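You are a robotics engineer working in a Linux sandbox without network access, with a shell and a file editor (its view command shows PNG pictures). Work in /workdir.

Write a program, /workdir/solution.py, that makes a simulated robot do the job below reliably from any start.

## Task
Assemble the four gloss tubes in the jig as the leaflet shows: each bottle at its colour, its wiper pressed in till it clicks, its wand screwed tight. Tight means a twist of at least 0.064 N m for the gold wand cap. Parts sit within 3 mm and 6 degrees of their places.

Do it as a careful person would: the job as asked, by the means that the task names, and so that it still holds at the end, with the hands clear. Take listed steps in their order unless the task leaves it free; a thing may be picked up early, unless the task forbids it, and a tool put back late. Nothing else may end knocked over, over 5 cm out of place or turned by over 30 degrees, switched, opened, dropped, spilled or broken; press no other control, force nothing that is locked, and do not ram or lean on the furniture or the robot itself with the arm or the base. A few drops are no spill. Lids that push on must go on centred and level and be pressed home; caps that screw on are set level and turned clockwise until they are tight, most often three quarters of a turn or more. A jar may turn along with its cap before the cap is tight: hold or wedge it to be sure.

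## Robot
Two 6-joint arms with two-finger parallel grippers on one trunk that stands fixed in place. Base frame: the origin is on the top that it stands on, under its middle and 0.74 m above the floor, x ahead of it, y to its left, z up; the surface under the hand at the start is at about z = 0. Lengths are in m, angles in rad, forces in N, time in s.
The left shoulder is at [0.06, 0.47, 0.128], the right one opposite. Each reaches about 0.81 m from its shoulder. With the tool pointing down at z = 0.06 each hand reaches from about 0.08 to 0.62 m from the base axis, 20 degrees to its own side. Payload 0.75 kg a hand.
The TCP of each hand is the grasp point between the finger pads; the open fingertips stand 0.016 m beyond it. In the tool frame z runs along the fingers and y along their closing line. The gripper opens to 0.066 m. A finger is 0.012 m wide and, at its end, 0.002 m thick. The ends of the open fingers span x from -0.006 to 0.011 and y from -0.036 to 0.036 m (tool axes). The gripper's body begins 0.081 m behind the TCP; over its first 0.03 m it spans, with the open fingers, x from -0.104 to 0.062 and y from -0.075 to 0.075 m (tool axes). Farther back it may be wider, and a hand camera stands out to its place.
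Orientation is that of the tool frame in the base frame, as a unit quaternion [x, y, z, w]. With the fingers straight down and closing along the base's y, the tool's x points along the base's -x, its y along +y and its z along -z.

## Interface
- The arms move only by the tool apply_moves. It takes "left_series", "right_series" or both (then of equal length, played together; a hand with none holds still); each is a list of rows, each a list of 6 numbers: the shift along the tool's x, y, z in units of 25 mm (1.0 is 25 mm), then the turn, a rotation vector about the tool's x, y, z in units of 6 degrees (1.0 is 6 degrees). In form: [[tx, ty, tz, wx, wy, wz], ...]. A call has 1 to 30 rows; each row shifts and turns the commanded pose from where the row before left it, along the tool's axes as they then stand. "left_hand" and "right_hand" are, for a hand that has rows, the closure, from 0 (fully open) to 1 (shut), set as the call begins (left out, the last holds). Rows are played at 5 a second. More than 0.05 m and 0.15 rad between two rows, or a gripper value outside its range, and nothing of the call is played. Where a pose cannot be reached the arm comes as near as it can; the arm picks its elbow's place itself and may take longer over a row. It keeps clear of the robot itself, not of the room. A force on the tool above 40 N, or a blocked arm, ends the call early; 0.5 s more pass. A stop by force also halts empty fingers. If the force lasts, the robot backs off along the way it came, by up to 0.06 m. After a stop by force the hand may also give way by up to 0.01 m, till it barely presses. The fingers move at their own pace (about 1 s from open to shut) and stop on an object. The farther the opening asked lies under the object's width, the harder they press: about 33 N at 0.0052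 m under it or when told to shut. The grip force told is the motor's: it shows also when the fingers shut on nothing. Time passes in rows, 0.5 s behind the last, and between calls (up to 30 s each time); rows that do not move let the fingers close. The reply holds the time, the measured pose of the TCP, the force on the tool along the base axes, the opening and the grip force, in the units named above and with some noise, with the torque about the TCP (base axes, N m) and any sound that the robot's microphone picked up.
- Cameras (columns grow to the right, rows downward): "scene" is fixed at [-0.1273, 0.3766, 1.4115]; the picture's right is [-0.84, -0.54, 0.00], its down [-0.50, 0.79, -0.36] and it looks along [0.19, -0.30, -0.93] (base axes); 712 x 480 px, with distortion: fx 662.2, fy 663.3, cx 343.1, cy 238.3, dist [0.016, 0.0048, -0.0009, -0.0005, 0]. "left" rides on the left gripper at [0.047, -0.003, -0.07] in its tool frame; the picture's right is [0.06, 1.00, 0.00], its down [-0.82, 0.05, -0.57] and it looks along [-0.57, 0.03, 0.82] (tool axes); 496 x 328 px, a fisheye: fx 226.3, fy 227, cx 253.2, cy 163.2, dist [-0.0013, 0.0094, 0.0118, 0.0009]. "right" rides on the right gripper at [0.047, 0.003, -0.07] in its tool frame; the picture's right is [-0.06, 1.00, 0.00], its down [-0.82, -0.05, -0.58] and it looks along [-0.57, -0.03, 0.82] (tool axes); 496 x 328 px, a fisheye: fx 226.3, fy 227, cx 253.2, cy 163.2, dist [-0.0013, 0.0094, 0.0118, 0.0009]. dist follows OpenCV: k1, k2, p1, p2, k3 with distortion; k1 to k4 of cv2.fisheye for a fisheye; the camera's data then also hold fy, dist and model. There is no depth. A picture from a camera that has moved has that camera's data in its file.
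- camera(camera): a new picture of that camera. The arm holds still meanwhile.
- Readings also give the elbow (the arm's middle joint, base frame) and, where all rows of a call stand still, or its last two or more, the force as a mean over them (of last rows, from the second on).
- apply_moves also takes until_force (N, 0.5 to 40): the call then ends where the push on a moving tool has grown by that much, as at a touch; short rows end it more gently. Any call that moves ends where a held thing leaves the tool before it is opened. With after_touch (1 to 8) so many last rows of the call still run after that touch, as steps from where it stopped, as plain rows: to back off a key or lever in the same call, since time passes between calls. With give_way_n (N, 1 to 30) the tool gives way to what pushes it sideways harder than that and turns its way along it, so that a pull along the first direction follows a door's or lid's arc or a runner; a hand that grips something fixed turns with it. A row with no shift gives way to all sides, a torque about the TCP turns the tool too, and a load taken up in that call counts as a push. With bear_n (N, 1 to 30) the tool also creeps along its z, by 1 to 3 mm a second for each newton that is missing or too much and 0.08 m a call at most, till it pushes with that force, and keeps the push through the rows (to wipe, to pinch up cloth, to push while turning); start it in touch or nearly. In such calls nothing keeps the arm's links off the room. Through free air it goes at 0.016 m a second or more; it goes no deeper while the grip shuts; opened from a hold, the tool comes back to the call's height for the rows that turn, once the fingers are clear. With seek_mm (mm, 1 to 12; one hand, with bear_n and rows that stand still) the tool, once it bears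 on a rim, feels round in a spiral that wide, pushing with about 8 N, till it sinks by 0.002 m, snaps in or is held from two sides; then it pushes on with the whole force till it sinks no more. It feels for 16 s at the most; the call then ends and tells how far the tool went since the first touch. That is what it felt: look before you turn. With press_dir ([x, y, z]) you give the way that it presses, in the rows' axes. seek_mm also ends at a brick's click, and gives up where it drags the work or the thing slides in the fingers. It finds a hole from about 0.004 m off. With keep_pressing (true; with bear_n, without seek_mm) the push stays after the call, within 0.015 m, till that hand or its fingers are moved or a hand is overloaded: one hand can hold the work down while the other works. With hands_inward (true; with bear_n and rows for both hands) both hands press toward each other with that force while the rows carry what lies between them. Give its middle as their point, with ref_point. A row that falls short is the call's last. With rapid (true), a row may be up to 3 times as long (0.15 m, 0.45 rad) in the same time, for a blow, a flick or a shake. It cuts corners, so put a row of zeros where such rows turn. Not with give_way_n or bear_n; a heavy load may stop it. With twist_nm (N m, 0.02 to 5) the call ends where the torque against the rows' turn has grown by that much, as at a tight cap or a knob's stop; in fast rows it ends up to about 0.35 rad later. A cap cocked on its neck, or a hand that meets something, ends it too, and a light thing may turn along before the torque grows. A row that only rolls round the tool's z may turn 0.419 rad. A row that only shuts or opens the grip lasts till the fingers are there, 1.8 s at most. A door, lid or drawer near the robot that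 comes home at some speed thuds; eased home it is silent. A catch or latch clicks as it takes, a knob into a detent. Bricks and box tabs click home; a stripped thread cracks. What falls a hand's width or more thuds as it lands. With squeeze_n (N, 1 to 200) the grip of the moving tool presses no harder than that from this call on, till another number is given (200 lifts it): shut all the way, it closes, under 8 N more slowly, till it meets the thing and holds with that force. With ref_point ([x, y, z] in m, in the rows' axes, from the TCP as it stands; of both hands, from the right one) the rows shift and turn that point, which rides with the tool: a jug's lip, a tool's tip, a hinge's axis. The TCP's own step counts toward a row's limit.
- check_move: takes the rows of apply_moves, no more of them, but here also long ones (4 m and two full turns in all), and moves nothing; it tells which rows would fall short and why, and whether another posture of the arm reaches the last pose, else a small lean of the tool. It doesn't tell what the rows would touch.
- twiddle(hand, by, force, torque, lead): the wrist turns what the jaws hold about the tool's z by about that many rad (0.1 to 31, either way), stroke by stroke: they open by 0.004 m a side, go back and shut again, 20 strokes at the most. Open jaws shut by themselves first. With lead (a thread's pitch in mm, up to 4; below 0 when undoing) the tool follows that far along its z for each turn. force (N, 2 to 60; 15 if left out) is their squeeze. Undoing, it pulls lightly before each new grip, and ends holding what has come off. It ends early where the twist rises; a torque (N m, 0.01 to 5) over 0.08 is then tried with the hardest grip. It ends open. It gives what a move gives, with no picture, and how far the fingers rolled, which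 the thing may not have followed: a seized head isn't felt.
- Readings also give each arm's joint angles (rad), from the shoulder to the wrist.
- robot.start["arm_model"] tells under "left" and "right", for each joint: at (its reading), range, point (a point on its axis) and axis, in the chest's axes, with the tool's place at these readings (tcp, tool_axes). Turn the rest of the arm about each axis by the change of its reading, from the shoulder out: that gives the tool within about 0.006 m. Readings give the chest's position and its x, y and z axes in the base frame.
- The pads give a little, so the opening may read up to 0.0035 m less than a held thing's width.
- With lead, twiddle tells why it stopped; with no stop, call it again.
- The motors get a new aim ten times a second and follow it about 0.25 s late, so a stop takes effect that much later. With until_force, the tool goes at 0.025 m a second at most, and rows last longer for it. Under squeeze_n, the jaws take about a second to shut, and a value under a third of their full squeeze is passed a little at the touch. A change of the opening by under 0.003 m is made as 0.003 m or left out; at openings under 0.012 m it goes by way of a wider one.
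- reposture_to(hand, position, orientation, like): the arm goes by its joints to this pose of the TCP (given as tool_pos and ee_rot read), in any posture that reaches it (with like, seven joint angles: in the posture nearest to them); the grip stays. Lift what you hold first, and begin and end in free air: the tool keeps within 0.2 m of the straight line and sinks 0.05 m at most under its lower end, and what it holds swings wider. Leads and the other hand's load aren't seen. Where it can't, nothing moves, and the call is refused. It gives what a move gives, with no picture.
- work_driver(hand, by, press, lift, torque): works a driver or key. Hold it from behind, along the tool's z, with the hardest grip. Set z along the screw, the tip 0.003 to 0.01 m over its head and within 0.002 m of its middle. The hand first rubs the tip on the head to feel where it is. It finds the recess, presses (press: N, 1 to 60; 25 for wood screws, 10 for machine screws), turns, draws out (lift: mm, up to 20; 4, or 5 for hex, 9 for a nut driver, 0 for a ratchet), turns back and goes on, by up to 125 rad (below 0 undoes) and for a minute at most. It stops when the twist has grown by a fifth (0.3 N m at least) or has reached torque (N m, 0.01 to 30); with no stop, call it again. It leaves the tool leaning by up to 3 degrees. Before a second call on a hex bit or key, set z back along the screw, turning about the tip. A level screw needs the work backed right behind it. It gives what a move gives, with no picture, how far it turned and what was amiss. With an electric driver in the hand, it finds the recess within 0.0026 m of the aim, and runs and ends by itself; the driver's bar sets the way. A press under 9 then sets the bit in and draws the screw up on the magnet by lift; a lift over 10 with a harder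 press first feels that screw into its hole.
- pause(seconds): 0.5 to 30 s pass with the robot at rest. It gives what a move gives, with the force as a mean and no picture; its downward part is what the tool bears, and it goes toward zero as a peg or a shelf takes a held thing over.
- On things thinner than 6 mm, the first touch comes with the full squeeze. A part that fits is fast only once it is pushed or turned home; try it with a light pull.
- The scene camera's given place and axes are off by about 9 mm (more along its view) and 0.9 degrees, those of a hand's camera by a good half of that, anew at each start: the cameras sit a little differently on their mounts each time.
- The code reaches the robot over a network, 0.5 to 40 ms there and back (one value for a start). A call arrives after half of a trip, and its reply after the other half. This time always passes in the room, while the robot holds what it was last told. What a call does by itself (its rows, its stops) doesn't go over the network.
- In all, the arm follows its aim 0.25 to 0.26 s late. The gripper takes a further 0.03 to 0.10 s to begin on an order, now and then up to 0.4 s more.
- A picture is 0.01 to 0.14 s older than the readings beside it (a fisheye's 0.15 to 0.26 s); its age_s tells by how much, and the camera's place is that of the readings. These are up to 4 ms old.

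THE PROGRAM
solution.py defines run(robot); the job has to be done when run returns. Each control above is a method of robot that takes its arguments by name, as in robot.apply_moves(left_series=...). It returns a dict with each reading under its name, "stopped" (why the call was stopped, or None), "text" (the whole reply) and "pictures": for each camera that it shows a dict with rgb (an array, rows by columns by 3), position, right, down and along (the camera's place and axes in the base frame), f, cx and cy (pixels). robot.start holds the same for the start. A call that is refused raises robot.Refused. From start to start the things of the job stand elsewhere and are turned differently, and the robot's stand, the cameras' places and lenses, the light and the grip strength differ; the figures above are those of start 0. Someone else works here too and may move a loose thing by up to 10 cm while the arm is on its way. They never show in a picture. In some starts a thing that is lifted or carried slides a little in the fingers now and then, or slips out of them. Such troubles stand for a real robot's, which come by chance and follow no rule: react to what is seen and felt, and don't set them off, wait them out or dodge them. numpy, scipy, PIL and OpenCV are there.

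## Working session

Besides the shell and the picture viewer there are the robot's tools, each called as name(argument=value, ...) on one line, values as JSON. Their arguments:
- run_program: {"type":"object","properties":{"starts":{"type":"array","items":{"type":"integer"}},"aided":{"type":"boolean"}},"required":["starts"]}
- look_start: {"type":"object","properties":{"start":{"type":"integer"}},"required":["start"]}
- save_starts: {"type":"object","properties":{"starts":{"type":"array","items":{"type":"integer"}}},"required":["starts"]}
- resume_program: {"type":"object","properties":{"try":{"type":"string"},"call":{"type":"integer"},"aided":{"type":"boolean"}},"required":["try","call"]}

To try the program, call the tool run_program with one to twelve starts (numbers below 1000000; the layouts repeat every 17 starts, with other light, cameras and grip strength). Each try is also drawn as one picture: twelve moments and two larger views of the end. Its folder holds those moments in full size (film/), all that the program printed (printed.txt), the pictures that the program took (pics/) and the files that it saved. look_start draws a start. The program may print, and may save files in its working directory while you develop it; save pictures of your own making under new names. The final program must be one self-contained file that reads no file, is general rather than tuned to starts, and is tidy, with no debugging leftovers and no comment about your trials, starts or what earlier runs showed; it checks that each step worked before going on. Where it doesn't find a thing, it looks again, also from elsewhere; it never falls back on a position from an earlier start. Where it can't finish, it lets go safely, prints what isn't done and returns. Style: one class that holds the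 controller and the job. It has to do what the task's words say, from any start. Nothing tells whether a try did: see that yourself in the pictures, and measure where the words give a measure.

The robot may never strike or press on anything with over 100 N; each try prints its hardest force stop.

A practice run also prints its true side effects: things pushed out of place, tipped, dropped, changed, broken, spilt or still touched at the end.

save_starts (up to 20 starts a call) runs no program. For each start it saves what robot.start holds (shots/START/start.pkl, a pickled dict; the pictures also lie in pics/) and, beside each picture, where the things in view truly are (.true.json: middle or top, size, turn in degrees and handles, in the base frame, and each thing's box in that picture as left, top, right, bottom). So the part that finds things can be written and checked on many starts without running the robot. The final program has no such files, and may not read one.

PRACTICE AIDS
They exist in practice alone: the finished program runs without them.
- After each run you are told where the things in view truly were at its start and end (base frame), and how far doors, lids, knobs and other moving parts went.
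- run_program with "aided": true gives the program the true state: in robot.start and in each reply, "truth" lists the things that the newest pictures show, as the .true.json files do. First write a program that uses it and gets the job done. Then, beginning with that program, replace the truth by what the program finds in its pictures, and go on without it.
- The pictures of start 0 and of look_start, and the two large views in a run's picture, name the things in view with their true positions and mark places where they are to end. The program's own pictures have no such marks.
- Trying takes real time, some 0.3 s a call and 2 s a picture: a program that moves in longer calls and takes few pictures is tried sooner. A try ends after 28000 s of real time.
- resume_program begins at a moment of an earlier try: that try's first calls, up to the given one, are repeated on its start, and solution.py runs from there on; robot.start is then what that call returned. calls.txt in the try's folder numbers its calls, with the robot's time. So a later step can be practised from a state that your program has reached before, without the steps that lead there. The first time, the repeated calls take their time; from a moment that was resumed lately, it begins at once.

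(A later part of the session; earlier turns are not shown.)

```bash
cd /workdir && cat src/70_job.py
```

```text
    # ------------------------------------------------------------ handling

    def foot(self, colour):
        return self.jig.pose @ pose(POCKETS[colour])

    def set_stage(self, colour, stage):
        self.stages[colour] = stage
        self.jig.pieces = SHAPES["jig"] + [piece for colour, stage in self.stages.items()
                                           for piece in moved(assembled(parts_of(colour, stage)), POCKETS[colour])]

    def tip(self, hand):
        """The end of the held part that goes in first, in the tool frame."""
        held = self.arms[hand].held
        return spot(held.grip, HANDLING[held.kind].foot * UP)

    def go_over(self, hand, T, rise, point=PAD, **options):
        """Brings the tool exactly over T: first across, then down."""
        T = raised(T, rise)
        drop = max(self.tool(hand)[2, 3] - T[2, 3], 0)
        if np.abs(self.posture(hand, T) - self.joints(hand)).max() > 0.5:
            self.travel(hand, self.posture(hand, raised(T, drop)))
        if not self.glide(hand, *raised(T, [drop, 0] if drop > 25 * MM else [0])):
            raise Setback("the %s arm was stopped" % hand)
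        self.settle(hand, T, point, **options)

    def rise(self, hand, height):
        """Lifts the tool straight up, as far as the arm reaches."""
        postures = self.posture(hand, raised(self.tool(hand), np.linspace(0, height, int(height / (20 * MM)) + 2)))
        limit = min(joint_room(postures[0]), 0) - 0.08
        reachable = list(itertools.takewhile(lambda q: joint_room(q) > limit, postures[1:]))
        self.follow(hand, reachable or postures[:1], learn=False)

    def take(self, part, grasp):
        """Picks a part up, looking at it twice on the way down."""
        hand, way = grasp.hand, HANDLING[part.kind]
        self.park(OTHER[hand])
        self.travel(hand, grasp.top, grasp.hold.opening)
        view = self.look(hand)
        if not self.see_again(view, part):
            self.lose(part)
        self.see_surroundings(view, part)
        takes = self.choices(hand, part.kind, part.pose, LIFT, ignore=part, stay=2)
        grasp = self.best_grasp(hand, part.kind, takes, grasp.leaves)
        if np.isinf(grasp.cost):
            raise Setback("there is no room to take the %s" % NAMES[part.kind])
        if abs(grasp.hold.opening - self.opening(hand)) > 3 * MM:
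            self.fingers(hand, grasp.hold.opening)
        relative = inv(part.pose) @ grasp.tool
        aside = self.sidestep(hand, grasp.tool, np.linspace(way.clear, LIFT[-1], 5), grasp.hold.opening, part)
        self.go_over(hand, aside @ grasp.tool, way.clear + 3 * MM, slack=(1.5 * MM, 2 * MM))
        if not self.see_again(self.look(hand), part, (-2.5 * MM, 0, 2.5 * MM)):
            self.lose(part)
        caught = part.kind == "wiper" and middle(part.kind, part.pose)[2] > 79 * MM
        tool = raised(part.pose @ relative, 1.5 * MM * caught)  # the fingers must not take the bottle's neck along
        self.go_over(hand, tool, way.clear)
        arrived, short = self.glide(hand, tool, learn=False), -self.miss(hand, tool)[2]
        if not arrived or short > 5 * MM:
            raise Setback("the fingers met something beside the %s" % NAMES[part.kind])
        self.settle(hand, raised(tool, short * (short > 2.5 * MM)), slack=(MM, 1.2 * MM), tries=2)
        self.relax(hand)
        self.fingers(hand, 0, squeeze_n=way.squeeze)
        width = self.opening(hand) + 0.85 * MM  # the pads give a little
        if abs(width - grasp.hold.width) > (2.05 + 0.8 * min(self.tries, 3)) * MM:
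            self.fingers(hand, grasp.hold.opening)
            self.lose(part, "is not between the fingers")
        offset = self.miss(hand, part.pose @ relative, grasp.hold.point)[:3] @ tool[:3, :3]
        offset[Y] = 0  # the fingers centre it between them
        self.things = [thing for thing in self.things if thing is not part]
        self.arms[hand].held, part.hold, part.grip = part, grasp.hold, pose(offset) @ inv(grasp.hold.tool)
        part.doubts = int(caught)  # its tilt isn't known well enough to put it straight back
        self.rise(hand, LIFT[-1])
        self.feel_held(hand)

    def best_release(self, hand, places, rises, stay=0.1):
        """The best tool pose for leaving the held part in one of some poses, or None."""
        held = self.arms[hand].held
        if not places:
            return None
        tools = np.concatenate([T @ yaws(HANDLING[held.kind].step) @ inv(held.grip) for T in places])
        cost = self.approaches(hand, tools, rises, (held.hold.opening, held.hold.width), stay=stay).cost
        cost += 3 * norm(tools[:, :3, 3] - self.tool(hand)[:3, 3], axis=1)
        return tools[np.argmin(cost)] if np.isfinite(cost.min()) else None

    def let_go(self, hand, rise):
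        arm = self.arms[hand]
        self.relax(hand)
        self.feel_held(hand)
        self.fingers(hand, arm.held.hold.opening)
        part, arm.held = arm.held, None
        self.rise(hand, rise)
        return part

    def put_down(self, hand, places=None):
        """Sets the held part on the bare mat: in a way that it can rest in, or else as near to upright as it goes."""
        held, near = self.arms[hand].held, self.tool(hand)[:3, 3] * [1, 1, 0]
        tool = self.best_release(hand, places or self.resting_places(held.kind, near), LIFT)
        steady = tool is not None
        for T in sorted(pose(R=turn(Y, np.array([-35, 0, 35]) * DEG) @ TOOL_DOWN) @ held.grip, key=lambda T: -T[2, 2]):
            if tool is None:
                lowest = min(place(T, piece.edges[:, 0])[:, 2].min() for piece in held.pieces)
                places = self.resting_places(held.kind, near, yaws(90) @ raised(T, -lowest))
                tool = self.best_release(hand, places, LIFT)
        if tool is None:
            raise Setback("there is no place to set the %s down" % NAMES[held.kind])
        self.park(OTHER[hand])
        self.travel(hand, self.posture(hand, raised(tool, LIFT[-1])))
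        T = tool @ held.grip
        self.see_in_hand(self.look(hand), before_mat=True)
        tool = T @ inv(held.grip)
        self.go_over(hand, tool, 10 * MM)
        self.glide(hand, raised(tool, -1.5 * MM), step=4 * MM, learn=False)
        self.let_go(hand, LIFT[-1])
        held.pose = T
        self.things.append(held)
        if held.doubts or not steady:  # see how it has come to rest
            held.seen = False
            self.hints.append((held.kind, middle(held.kind, T)))
            self.follow_hints()
        held.doubts = 0

    def clear_out(self, parts):
        """Moves one of some parts that lie awkwardly, or else a part that hems them in, to the open mat."""
        centres = np.array([middle(part.kind, part.pose) for part in parts])
        loose = [thing for thing in self.things if thing.seen and thing.kind not in FURNITURE
                 and distance(centres, thing.pieces, thing.pose).min() < 45 * MM]
        grasps = [(part, self.best_grasp(hand, part.kind, self.choices(hand, part.kind, part.pose, LIFT, ignore=part)))
                  for part in loose for hand in SIDE]
        part, grasp = min(grasps, key=lambda pair: pair[1].cost + pair[0].doubts + 6 * (pair[0].kind != parts[0].kind))
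        if np.isinf(grasp.cost):
            for part in parts:
                part.seen = False
            raise Setback("no %s can be taken where it lies" % NAMES[parts[0].kind])
        self.take(part, grasp)
        self.put_down(grasp.hand)

    def fetch(self, kind, seat, rises):
        """Gets a part of a kind into a hand so that it can go to its seat, by way of the mat if it must."""
        if not any(thing.kind == kind and thing.seen for thing in self.things):
            self.look_everywhere()
            self.follow_hints()
        parts = [thing for thing in self.things if thing.kind == kind and thing.seen]
        if not parts:
            raise Setback("no %s is in sight" % NAMES[kind])
        caught = next((part for part in parts if norm(middle(kind, part.pose) - seat[:3, 3]) < 20 * MM), None)
        parts = [caught] if caught else parts
        leaves = {hand: self.choices(hand, kind, seat, rises, ignore=caught) for hand in SIDE}
        if all(np.isinf(leave.cost).all() for hand in SIDE for leave in leaves[hand]):
            raise Setback("no hand can bring a %s to its place" % NAMES[kind])
        takes = [(part, hand, self.choices(hand, kind, part.pose, LIFT, ignore=part))
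                 for part in parts for hand in SIDE]
        part, grasp = min(((part, self.best_grasp(hand, kind, take, leaves[hand])) for part, hand, take in takes),
                          key=lambda pair: pair[1].cost + pair[0].doubts)
        cost, relay = grasp.cost, None
        for T in self.resting_places(kind, (middle(kind, part.pose) + seat[:3, 3]) * [0.5, 0.5, 0]) if cost > 7 else []:
            halfway = {hand: self.choices(hand, kind, T, LIFT) for hand in SIDE}
            onward = min(self.best_grasp(hand, kind, halfway[hand], leaves[hand]).cost for hand in SIDE)
            for other, hand, take in takes if onward < 5 else []:
                first = self.best_grasp(hand, kind, take, halfway[hand])
                if first.cost + onward < cost + (0 if relay is not None else 3):
                    cost, part, grasp, relay = first.cost + onward, other, first, T
            if relay is not None and cost < 8:
                break
        if np.isinf(cost):
            self.clear_out(parts)
            return
        self.take(part, grasp)
        if relay is not None:
            self.put_down(grasp.hand, [relay])

    def lower(self, hand, tool, way):
        """Feels the held part down to its seat; where it lands on the rim, it tries a little to each side."""
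        tip, ahead = self.tip(hand), unit(tool[:3, 0] * [1, 1, 0])
        for shift in [0 * UP, *(2.5 * MM * turn(Z, np.array([0, 180, 60, 240, 120, 300]) * DEG) @ ahead)]:
            T = pose(shift) @ tool
            self.go_over(hand, T, way.entry + 7 * MM, tip)
            self.go_over(hand, T, way.entry + 2 * MM, tip, slack=(1.1 * MM, 2 * MM), tries=3)
            for rise in way.way_in:
                moving = self.glide(hand, raised(T, rise), step=6 * MM, learn=False)
                self.feel_held(hand)
                height = -self.miss(hand, T, tip)[2]
                if not moving or height > rise + 3.5 * MM:
                    break
            if height < way.home:
                return True
            self.rise(hand, way.entry + 7 * MM - height)
        return False

    def insert(self, colour):
        """Takes a tube to its next stage by putting in its bottle, its wiper or its wand."""
        stage = self.stages[colour] + 1
        kind, height = parts_of(colour, stage)[-1]
        way, seat = HANDLING[kind], raised(self.foot(colour), height)
        rises = np.linspace(way.way_in[-1] + 7 * MM, way.entry + 45 * MM, 5)
        for hand, arm in self.arms.items():
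            held = arm.held
            if held and (held.kind != kind or held.doubts or self.best_release(hand, [seat], rises) is None):
                self.put_down(hand)
        hand = next((hand for hand, arm in self.arms.items() if arm.held), None)
        if hand is None:
            self.fetch(kind, seat, rises)
            return
        held = self.arms[hand].held
        self.park(OTHER[hand])

        def release(stay):
            tool = self.best_release(hand, [seat], rises, stay)
            if tool is None:
                held.doubts += 1
                raise Setback("the %s has slid in the fingers" % NAMES[kind])
            return tool

        if kind == "wand" or self.tries:  # a wand's white stem hardly shows against the jig
            self.travel(hand, self.before_mat(hand, raised(release(0.1), rises[-1])))
            if not self.see_in_hand(self.look(hand), before_mat=True):
                held.doubts += 1
                raise Setback("the %s doesn't show clearly in the fingers" % NAMES[kind])
        self.travel(hand, self.posture(hand, raised(release(0.1), rises[-1])))
        for looks in range(4):
            view = self.look(hand)
            if not self.see_in_hand(view) and not self.tries:
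                raise Setback("the %s may have slid in the fingers" % NAMES[kind])
            seat = self.see_tube(view, colour) @ pose(height * UP)
            tool, tip = release(3), self.tip(hand)
            if looks and norm(self.miss(hand, tool, tip)[:2]) < 3 * MM:
                break
            self.go_over(hand, tool, way.entry + 10 * MM, tip, slack=(1.5 * MM, 2 * MM))
        clicks = self.clicks
        if not self.lower(hand, tool, way):
            held.doubts += 1
            raise Setback("the %s doesn't go in" % NAMES[kind])
        self.let_go(hand, way.clear + 20 * MM)
        self.set_stage(colour, WIPER_HOME if kind == "wiper" and self.clicks > clicks else stage)
        self.check_tube(self.look(hand), colour)

    def come_down_on(self, colour, height, point, opening):
        """Brings the better placed hand over a tube. Gives the hand, and its pose with a point of it at a height."""
        def options(foot):
            return foot @ pose(height * UP) @ yaws(15) @ pose(R=TOOL_DOWN) @ pose(-point)

        rises = np.array([4, 10, 40]) * MM
        hand, ways = min(((hand, self.approaches(hand, options(self.foot(colour)), rises, opening)) for hand in SIDE),
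                         key=lambda pair: pair[1].cost.min())
        if np.isinf(ways.cost.min()):
            raise Setback("no hand gets straight over the %s tube" % colour)
        i = np.argmin(ways.cost + self.random.uniform(0, self.tries, len(ways.cost)))
        self.park(OTHER[hand])
        self.travel(hand, ways.tops[i], 40 * MM)
        foot = self.check_tube(self.look(hand), colour)
        self.go_over(hand, options(foot)[i], 20 * MM, point, slack=(1.5 * MM, 2 * MM))
        return hand, options(self.see_tube(self.look(hand), colour))[i]

    def press(self, colour):
        """Pushes a wiper's flange down with both fingertips until it clicks."""
        hand, tool = self.come_down_on(colour, seat_height(colour, WIPER_IN) + WIPER_TOP, PAD, 10 * MM)
        self.fingers(hand, 9.5 * MM)
        self.go_over(hand, tool, 5 * MM)
        clicks = self.clicks
        for depth in np.array([0, 6, 11, 15, 19, 23, 27, 31]) * MM:
            if not self.glide(hand, raised(tool, -depth), step=1, learn=False) or self.clicks > clicks:
                break
        self.rise(hand, 40 * MM)
        if self.clicks == clicks:
            raise Setback("the %s tube's wiper didn't click" % colour)
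        self.set_stage(colour, WIPER_HOME)

    def twist(self, hand):
        """The torque that resists a clockwise turn of the hand."""
        return self.reading[hand + "_moment"][2]

    def free_roll(self, hand, tool, opening):
        """The angles between which the hand can roll about a pose without touching anything."""
        rolls = np.arange(-2.8, 2.81, 0.1) + SIDE[hand] * self.posture(hand, tool)[5]
        blocked = self.clearance(hand, self.posture(hand, tool @ pose(R=turn(Z, rolls))), opening) <= MM
        return (rolls[blocked & (rolls < 0)].max(initial=rolls[0] - 0.1) + 0.1,
                rolls[blocked & (rolls > 0)].min(initial=rolls[-1] + 0.1) - 0.1)

    def screw(self, colour):
        """Turns a wand's cap clockwise, stroke by stroke, until the twist shows that it is tight."""
        opening, axis = 37 * MM, np.zeros(3)
        hand, tool = self.come_down_on(colour, seat_height(colour, WAND_IN) + CAP_TOP - MM, axis, opening)
        first, last = self.free_roll(hand, tool, opening)
        self.go_over(hand, tool, 0, axis)
        begin, turned, tight, friction = self.joints(hand)[5], 0.0, False, []

        def angle():
            return SIDE[hand] * (begin - self.joints(hand)[5])

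        def on_cap():
            return 18.8 * MM < self.opening(hand) < 24 * MM

        while not tight and turned < 7 * np.pi and last - first > 0.8:
            self.fingers(hand, opening)
            self.roll(hand, first - angle())
            for _ in range(2):
                self.roll(hand, 0.05)
                friction.append(self.twist(hand))
            sunk = min(turned, 4 * np.pi) * LEAD
            self.settle(hand, tool @ pose(sunk * UP, turn(Z, angle())), axis, (MM, 1.5 * MM), 3)
            self.fingers(hand, 0, squeeze_n=22 + 4 * min(self.tries, 4))  # they slip before the thread can strip
            twists = np.zeros(5)
            while not tight and angle() < last - 0.1 and on_cap():
                step = 0.1 if twists[-2:].max() > TIGHT_TWIST else min(last - angle(), 0.33)
                self.roll(hand, step, step * LEAD)
                turned += step
                twists = np.r_[twists[1:], self.twist(hand) - np.mean(friction)]
                tight = is_tight(twists)
            if not on_cap():
                break
        if tight and turned < 2 * np.pi and not self.tries:  # so soon, it may sit cocked: take the stroke back
            self.roll(hand, first - angle(), (first - angle()) * LEAD)
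            tight = False
        self.fingers(hand, opening)
        self.rise(hand, 45 * MM)
        if not tight:
            raise Setback("the %s tube's cap didn't come tight" % colour)
        self.set_stage(colour, TIGHT)
        if not self.cap_is_down(self.look(hand), colour):
            self.set_stage(colour, WAND_IN)
            raise Setback("the %s tube's cap isn't down" % colour)

    # ------------------------------------------------------------ the whole job

    def prepare(self):
        """Calibrates, and finds the furniture and the parts."""
        for hand in sorted(SIDE, key=lambda hand: -abs(self.tool(hand)[1, 3])):
            self.park(hand)
        self.calibrate(0.03 * bool(self.tries))
        self.hints = self.take_stock(self.views)
        if not all(thing.seen for thing in self.things if thing.kind in FURNITURE):
            self.look_everywhere()
        leaflet = self.things[FURNITURE.index("leaflet")]
        back = leaflet.pose[0, 3] + 0.14 if leaflet.seen else self.jig.pose[0, 3] + 0.4
        self.fixtures = [*FIXTURES, wall(back / MM)]  # nothing behind the leaflet is known to be free

    def advance(self, colour):
        """Works on a tube until it is at its next stage."""
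        stage = self.stages[colour]
        self.follow_hints()
        self.note_clutter()
        if not self.jig.seen:
            self.look_everywhere()
        if not self.jig.seen:
            raise Setback("the jig is not in sight")
        if stage in (WIPER_IN, WAND_IN):
            self.empty_hands()
            (self.press if stage == WIPER_IN else self.screw)(colour)
        for _ in range(5):
            if self.stages[colour] == stage:
                self.insert(colour)

    def empty_hands(self):
        for hand, arm in self.arms.items():
            if arm.held:
                self.put_down(hand)

    def recover(self):
        """After a setback: notes what has slipped from the fingers, and lifts the hands away from the work."""
        for hand, arm in self.arms.items():
            if arm.held:
                with contextlib.suppress(Setback):
                    self.feel_held(hand)
            lowest = place(self.tool(hand), [PAD, self.tip(hand)] if arm.held else [PAD])[:, 2].min()
            if lowest < 0.12:
                self.rise(hand, 0.125 - lowest)

    def attempt(self, step, *arguments):
        """Runs a step, and tells whether it went without a setback."""
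        try:
            step(*arguments)
            return True
        except (Setback, self.robot.Refused) as setback:
            print("Setback:", setback)
        with contextlib.suppress(Setback, self.robot.Refused):
            self.recover()
        return False

    def run(self):
        """Takes all the tubes through one stage after the other, as the leaflet does."""
        ready, failures = False, collections.Counter()
        while not ready and self.tries < 3:
            ready = self.attempt(self.prepare)
            self.tries += 1
        while ready:
            pending = [(colour, stage) for colour, stage in self.stages.items()
                       if stage < TIGHT and failures[colour, stage] < PATIENCE]
            if not pending:
                break
            colour, stage = min(pending, key=lambda step: (step[1], failures[step] // 3))
            self.tries = failures[colour, stage]
            self.attempt(self.advance, colour)
            failures[colour, stage] += self.stages[colour] <= stage
        self.attempt(self.empty_hands)
        for hand in SIDE:
            self.attempt(self.park, hand)
        for colour, stage in self.stages.items():
            print("The %s tube is %s." % (colour, "finished" if stage == TIGHT else "not finished: " + TO_DO[stage]))


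def run(robot):
    GlossTubeJob(robot).run()
```

```bash
cd /workdir && cat src/60_seeing.py
```

```text
    # ------------------------------------------------------------ seeing

    def look(self, hand):
        """Takes a picture with a hand's camera, once the hand has come to rest."""
        self.rest()
        view = Record(hand=hand, joints=self.joints(hand), opening=self.opening(hand),
                      lens=self.robot.camera(camera=hand)["pictures"][hand])
        self.develop(view)
        return view

    def develop(self, view):
        arm = self.arms[view.hand]
        view.tool = forward(view.hand, view.joints + arm.offset)
        vars(view).update(picture_of(view.lens, arm.balance), pose=view.tool @ arm.mount)
        view.clear = clear_pixels(view, arm.mount, view.opening)

    def tour(self, hand, stations):
        """Takes pictures from those viewpoints that the hand can get to."""
        self.park(OTHER[hand])
        views = []
        for station in stations:
            goal = self.viewpoint(hand, *station)
            if goal is not None:
                with contextlib.suppress(Setback):
                    self.travel(hand, goal, None if self.arms[hand].held else FULL_OPENING)
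                    views.append(self.look(hand))
        return views

    def survey(self, hand, scatter=0.0):
        """Pictures of a hand's half of the mat."""
        targets = SURVEY * [1, SIDE[hand]] + self.random.uniform(-scatter, scatter, SURVEY.shape)
        return self.tour(hand, [(np.r_[target, 0], 0.29) for target in targets])

    def calibrate(self, scatter):
        """Surveys the mat, and finds from the fingers and the jig where the hands and their cameras truly are."""
        views, mounts = [], {}
        for hand, arm in self.arms.items():
            own = self.survey(hand, scatter)
            if len(own) < 4:
                raise Setback("the %s hand can't get to its viewpoints" % hand)
            mounts[hand] = fit_mount(hand, own)
            arm.mount, arm.balance = mounts[hand].pose, MAT_COLOUR / mat_colour([view.lens for view in own])
            for view in own:
                self.develop(view)
            views += own
        sightings = list(filter(None, (sight_jig(view, [0.27, 0], (0.22, 0.25)) for view in views)))
        if not sightings:
            raise Setback("the jig is not in sight")
        jig = levelled(max(sightings, key=lambda seen: seen.worth).pose)
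        for hand in reversed(SIDE):
            side = SIDE[hand]
            target = spot(jig, [0, 0.03 * side, 0.034])
            own = self.tour(hand, [(target, reach, slant * DEG, side * bearing * DEG, side * heading * DEG)
                                   for reach, slant, bearing, heading in JIG_VIEWS])
            sightings += filter(None, (sight_jig(view, jig[:3, 3], (0.14, 0.14)) for view in own))
            views += own
        arms, jig, agreeing = adjust(sightings, mounts)
        if min(agreeing.values()) < 4 or sum(agreeing.values()) < 0.7 * len(sightings):
            raise Setback("the pictures of the jig don't agree")
        for hand, arm in self.arms.items():
            arm.offset, arm.mount = arms[hand]
        for view in views:
            self.develop(view)
        self.views, self.jig.pose, self.jig.seen = views, jig, True

    def search(self, views, thing, area):
        """Places where something like a thing shows within an area, the most convincing first."""
        large, places = thing.kind in FURNITURE, []
        furniture = [other for other in self.things if other.seen and other.kind in FURNITURE]
        others = [(other.pieces, other.pose) for other in furniture]
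        levels = [(0, area)]
        for other in [] if large else furniture:
            half = np.abs(other.pose[:2, :2]) @ other.pieces[0].half[:2] + 10 * MM
            corners = np.clip(other.pose[:2, 3] + [-half, half], *area)
            if np.ptp(corners, axis=0).min() > 0:
                levels += [(level * MM, corners) for level in LEVELS.get(other.kind, ())]
        cell = (6 if large else 2 if thing.kind == "wiper" else 2.5) * MM
        spread = leeway(10, 10, 1, 0.5, 0.5, 5) if large else leeway(4, 4, 2, 5, 5, 10)
        for (level, corners), stances in itertools.product(levels, resting(thing.kind)):
            stances = raised(stances, level)
            if min(spot(stances[0], piece.middle)[2] for piece in thing.pieces) < 0:
                continue
            count, extent = 4 if level or thing.kind in COLOURS else 10, np.ptp(corners, axis=0) / 2
            for score, T in sweep(views, TEMPLATES[thing.kind], stances, corners.mean(0), extent, cell, count):
                centre, best = middle(thing.kind, T), best_views(views, thing.pieces, T, others)
                if best and rests_on(centre, level, others):
                    found = best_fit(best, thing.pieces, look_alikes(thing.kind, T), spread, thing.pieces[0].middle,
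                                     reaches=(10, 7, 5, 3, 2) if large else (4, 3, 2), others=others, sway=1)
                    worth = found.share ** 2 * np.sqrt(score)
                    places.append(Record(pose=supported(thing.kind, found.pose, T), worth=worth))
        return sorted(places, key=lambda found: -found.worth)

    def rummage(self, views, thing, area):
        """Places where a part that has a colour of its own shows, propped up at whatever angle."""
        main, others, spread = thing.pieces[0], self.known(), leeway(6, 6, 8, 15, 15, 15)
        spots = [blob for blob in blobs(views, main.cue, area)
                 if min(distance(blob[1], *other) for other in others) > 4 * MM]
        for amount, centre in spots[:3]:
            best = best_views(views, thing.pieces, pose(centre - main.middle), others)
            if len(best) > 1:
                fits = [fit(best[:3], thing.pieces, T, spread, pose(centre), (8, 5, 3), others, 1)
                        for T in pose(centre) @ tumbled(thing.kind)]
                rough = max(fits, key=lambda found: found.shown * (found.share - 1 / 3))
                found = fit(best, thing.pieces, rough.pose, spread, pose(centre), (5, 3, 2, 2), others, 1)
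                if found.share ** 2 * amount > 0.28:
                    yield Record(pose=found.pose, worth=found.share ** 2 * amount / 2)

    def missing(self, kind):
        return [thing for thing in self.things if thing.kind == kind and not thing.seen]

    def candidates(self, views, kind, area):
        """Places where a missing thing of a kind may be, for as long as one is missing."""
        searches = [self.search, self.rummage] if kind in ("wand", *COLOURS) else [self.search]
        for found in (found for search in searches for found in search(views, self.missing(kind)[0], area)):
            centre = middle(kind, found.pose)
            taken = any(distance(centre, other.pieces, other.pose) < 3 * MM for other in self.things if other.seen)
            if found.worth > 0.03 and not taken:
                yield found, centre
            if not self.missing(kind):
                return

    def take_stock(self, views, area=AREA):
        """Searches an area for all things whose places aren't known. Gives the spots that would bear a closer look."""
        doubtful = []
        for kind in filter(self.missing, SHAPES):
            spots = []
            for found, centre in self.candidates(views, kind, area):
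                least = 0.17 if kind == "wiper" else 0.14 if kind == "wand" or found.pose[2, 2] < 0.7 else 0.055
                cluttered = norm(self.clutter - centre[:2], axis=1).min(initial=1) < 6 * MM
                if found.worth > (0.3 if cluttered else least * 0.85 ** min(self.tries, 3)):
                    thing = min(self.missing(kind),
                                key=lambda thing: 1 if thing.pose is None else norm(thing.pose[:3, 3] - centre))
                    thing.pose, thing.seen = found.pose, True
                elif kind not in FURNITURE and not cluttered and all(norm(centre - other) > 0.08 for other in spots):
                    spots.append(centre)
            doubtful += [(kind, centre) for centre in spots[:3]]
        return doubtful

    def note_clutter(self):
        """Once all the job's things are known, whatever else shows on the mat is not to be taken for one of them."""
        if all(thing.seen for thing in self.things) and not len(self.clutter):
            spots = grid(*(np.arange(*ends, 4 * MM) for ends in AREA.T), [4 * MM])
            spots = spots[self.covered(spots) > 0.6]
            self.clutter = spots[np.min([distance(spots, *thing) for thing in self.known()], 0) > 40 * MM, :2]

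    def look_everywhere(self):
        self.views = [view for hand in SIDE for view in self.survey(hand, 0.03)]
        self.hints += self.take_stock(self.views)

    def follow_hints(self):
        """Takes a closer look at the spots where something has gone missing or was seen in doubt."""
        while self.hints:
            kind, centre = self.hints.pop(0)
            hand = min(SIDE, key=lambda hand: norm(centre - SHOULDER[hand]) + 0.3 * bool(self.arms[hand].held))
            bearings = (np.arange(0, 360, 90) + self.random.uniform(0, 90)) * DEG
            for colour, stage in self.stages.items():  # it may have fallen into a tube
                neck = spot(self.foot(colour), NECK_TOP * UP)
                if self.missing(kind) and next_part(colour, stage) == kind and norm((neck - centre)[:2]) < 40 * MM:
                    for view in self.tour(hand, [(neck, 0.14, 20 * DEG, bearings[0])]):
                        self.find_in_tube(view, colour, self.see_tube(view, colour))
            if self.missing(kind):
                views = self.tour(hand, [(centre * [1, 1, 0] + 0.05 * turn(Z, way)[:, 0], 0.24, 10 * DEG, way)
                                         for way in bearings])
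                self.views = self.views[-32:] + views
                self.take_stock(views, centre[:2] + np.array([[-0.15], [0.15]]))

    def lose(self, thing, trouble="is not where it was"):
        thing.seen = False
        thing.doubts += 1
        self.hints.append((thing.kind, middle(thing.kind, thing.pose)))
        raise Setback("the %s %s" % (NAMES[thing.kind], trouble))

    def in_view(self, view, *left_out):
        """What may hide a thing in a view."""
        held = self.arms[view.hand].held
        return self.known(*left_out) + ([(held.pieces, view.tool @ held.grip)] if held else [])

    def see_again(self, view, thing, shifts=(-5 * MM, 0, 5 * MM)):
        """Measures a thing's place anew in a close view. Tells False if the view shows that it isn't there."""
        lying = abs(thing.pose[2, 2]) < 0.7
        spread = leeway(4, 4, 1.2, 2.5, 2.5, 6) if lying else leeway(4, 4, 0.7, 0.5, 0.5, 6)
        if norm(view.pose[:3, 3] - thing.pose[:3, 3]) < 0.13 and thing.kind != "wand":
            spread[2] *= 3  # from this near, its size tells how far it is, but for a cap's mirroring rim
        guesses = [shift @ T for T in look_alikes(thing.kind, thing.pose) for shift in pose(grid(shifts, shifts, [0]))]
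        found = best_fit([view], thing.pieces, guesses, spread, thing.pieces[0].middle,
                         reaches=(8, 5, 3, 2, 2), others=self.in_view(view, thing))
        if found.shown < 20:
            return True
        there = found.share > {"wiper": 0.42, "wand": 0.54}.get(thing.kind, 0.33) * 0.9 ** min(thing.doubts, 2)
        if there:
            thing.pose = found.pose
        return there

    def see_surroundings(self, view, thing):
        """Measures anew the things around a part that is to be taken, so that the fingers can keep clear of them."""
        centre = middle(thing.kind, thing.pose)
        for other in self.things:
            if other.seen and other is not thing and distance(centre, other.pieces, other.pose) < 50 * MM:
                if other.kind in FURNITURE:
                    found = fit([view], other.pieces, other.pose, leeway(4, 4, 0.3, 0.1, 0.1, 1),
                                pose(centre), (8, 5, 3, 2), self.in_view(view, other))
                    other.pose = found.pose if found.share > 0.4 else other.pose
                else:
                    self.see_again(view, other, (0,))

    def see_in_hand(self, view, before_mat=False):
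        """Measures how a part sits in the fingers. Tells False if it seems to have turned but doesn't show clearly."""
        held = self.arms[view.hand].held
        self.feel_held(view.hand)
        if held.kind == "wiper":  # too dim in the hand's shadow; it stays as it was taken
            return True
        frame, spread = view.tool @ pose(held.hold.point), leeway(2, 0.7, 2, 1, 2, 1.5)
        slides = grid((0, -6, 6), [0], (0, -6, 6), [0], (0, -9, 9, -18, 18, -27, 27), [0]) * MM_DEG
        fits = [fit([view], held.pieces, T, spread, frame, (7, 5, 3, 2, 2))
                for T in nudged(view.tool @ held.grip, frame, slides)]
        found = max(fits, key=lambda found: found.shown * (found.share - 1 / 3 + 0.08 * (found is fits[0])))
        if found.share > (0.55 if held.kind in COLOURS else 0.4 if before_mat else 0.6):
            held.grip = inv(view.tool) @ fit([view], held.pieces, found.pose, spread, frame, (3, 2)).pose
            return True
        return found.pose[:3, 2] @ (view.tool @ held.grip)[:3, 2] > np.cos(5 * DEG)

    def see_tube(self, view, colour):
        """Measures the jig and one of its tubes in a close view. Gives the pose of that tube's foot."""
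        guesses = pose(grid((0, -7 * MM, 7 * MM), (0, -7 * MM, 7 * MM), [0])) @ levelled(self.jig.pose)
        point, others = POCKETS[colour] + 24 * MM * UP, self.in_view(view, self.jig)
        near = best_fit([view], self.jig.pieces, guesses[:1], leeway(2, 2, 1.5, 0.5, 0.5, 1), point, others=others)
        found = best_fit([view], self.jig.pieces, guesses, leeway(6, 6, 1.5, 0.5, 0.5, 2), point, others=others,
                         reaches=(10, 7, 5, 3, 2, 2))
        if found.share < near.share + 10 / (near.shown + 5):  # too little shows to tell that it stands elsewhere
            found = near
        if found.share < 0.42 * 0.8 ** self.tries - 8 / (found.shown + 5):
            self.lose(self.jig)
        self.jig.pose = found.pose
        foot, pieces = self.foot(colour), assembled(parts_of(colour, self.stages[colour]))
        if pieces:
            spread = leeway(0.5, 0.5, 0.2, 0.4, 0.4, 1)
            foot = fit([view], pieces, foot, spread, None, (3, 2, 2), self.in_view(view)).pose
        return foot

    def seated(self, view, colour, foot, stage):
        """Whether the part that a tube gets at a stage shows in its place."""
        kind, height = parts_of(colour, stage)[-1]
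        spread = leeway(1, 1, 1.5, 1.5, 1.5, 2)
        found = fit([view], SHAPES[kind], raised(foot, height), spread, None, (4, 3, 2), self.in_view(view))
        return found.share > 0.3

    def cap_is_down(self, view, colour):
        """Whether a tube's cap shows at the end of its thread rather than at the beginning."""
        foot, heights = self.see_tube(view, colour), [seat_height(colour, stage) for stage in (TIGHT, WAND_IN)]
        found = best_fit([view], SHAPES["wand"], raised(foot, heights), leeway(0.7, 0.7, 4, 1, 1, 1), CAP_TOP * UP,
                         reaches=(4, 3, 2), others=self.in_view(view))
        return found.share > 0.3 and found.pose[2, 3] - foot[2, 3] < np.mean(heights)

    def see_wiper(self, view, foot):
        """How a wiper sits in a bottle's neck: straight, unless it clearly looks cocked."""
        others, spread = self.in_view(view), leeway(1.2, 1.2, 1, 6, 6, 6)
        fits = [fit([view], SHAPES["wiper"], T, spread, pose(middle("wiper", T)), (4, 3, 2), others)
                for tilt in (0, 28, 48, 70, 95) for T in foot @ wiper_in_neck(tilt)]
        return max(fits, key=lambda found: found.share + 0.06 * (found is fits[0]))

    def bare(self, view, colour, foot):
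        """Whether the coloured rim of a bottle's neck shows all round."""
        rim = place(foot, 7 * MM * yaws(15)[:, :3, 0] + NECK_TOP * UP)
        return np.percentile(sample(view.cues[CUES.index(colour)], project(view, rim)), 25) > 0.3

    def find_in_tube(self, view, colour, foot):
        """Looks for a missing part in the tube that needs it, and moves the tube on a stage if it is in its place."""
        stage = self.stages[colour]
        part = self.missing(next_part(colour, stage))[-1]
        if part.kind == "wiper":
            found = self.see_wiper(view, foot)
            there = found.share > 0.65 or not self.bare(view, colour, foot)
            if there and found.pose[2, 2] < np.cos(15 * DEG):
                part.pose, part.seen, there = found.pose, True, False
        else:
            there = self.seated(view, colour, foot, stage + 1)
        if there:
            self.things = [thing for thing in self.things if thing is not part]
            self.set_stage(colour, stage + 1)
        return there

    def check_tube(self, view, colour):
        """Makes sure that the part last put into a tube is in its place. Gives the pose of the tube's foot."""
        foot, stage = self.see_tube(view, colour), self.stages[colour] - 1
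        if next_part(colour, stage):
            part = new_thing(next_part(colour, stage), foot)
            self.things.append(part)
            self.set_stage(colour, stage)
            if not self.find_in_tube(view, colour, foot):
                self.lose(part, "doesn't show straight in the %s tube" % colour)
        return foot

    def feel_held(self, hand):
        """Makes sure that the fingers still hold their part."""
        arm = self.arms[hand]
        if self.opening(hand) < 0.4 * arm.held.hold.width:
            part, arm.held = arm.held, None
            part.pose = self.tool(hand) @ part.grip
            self.things.append(part)
            self.lose(part)
```

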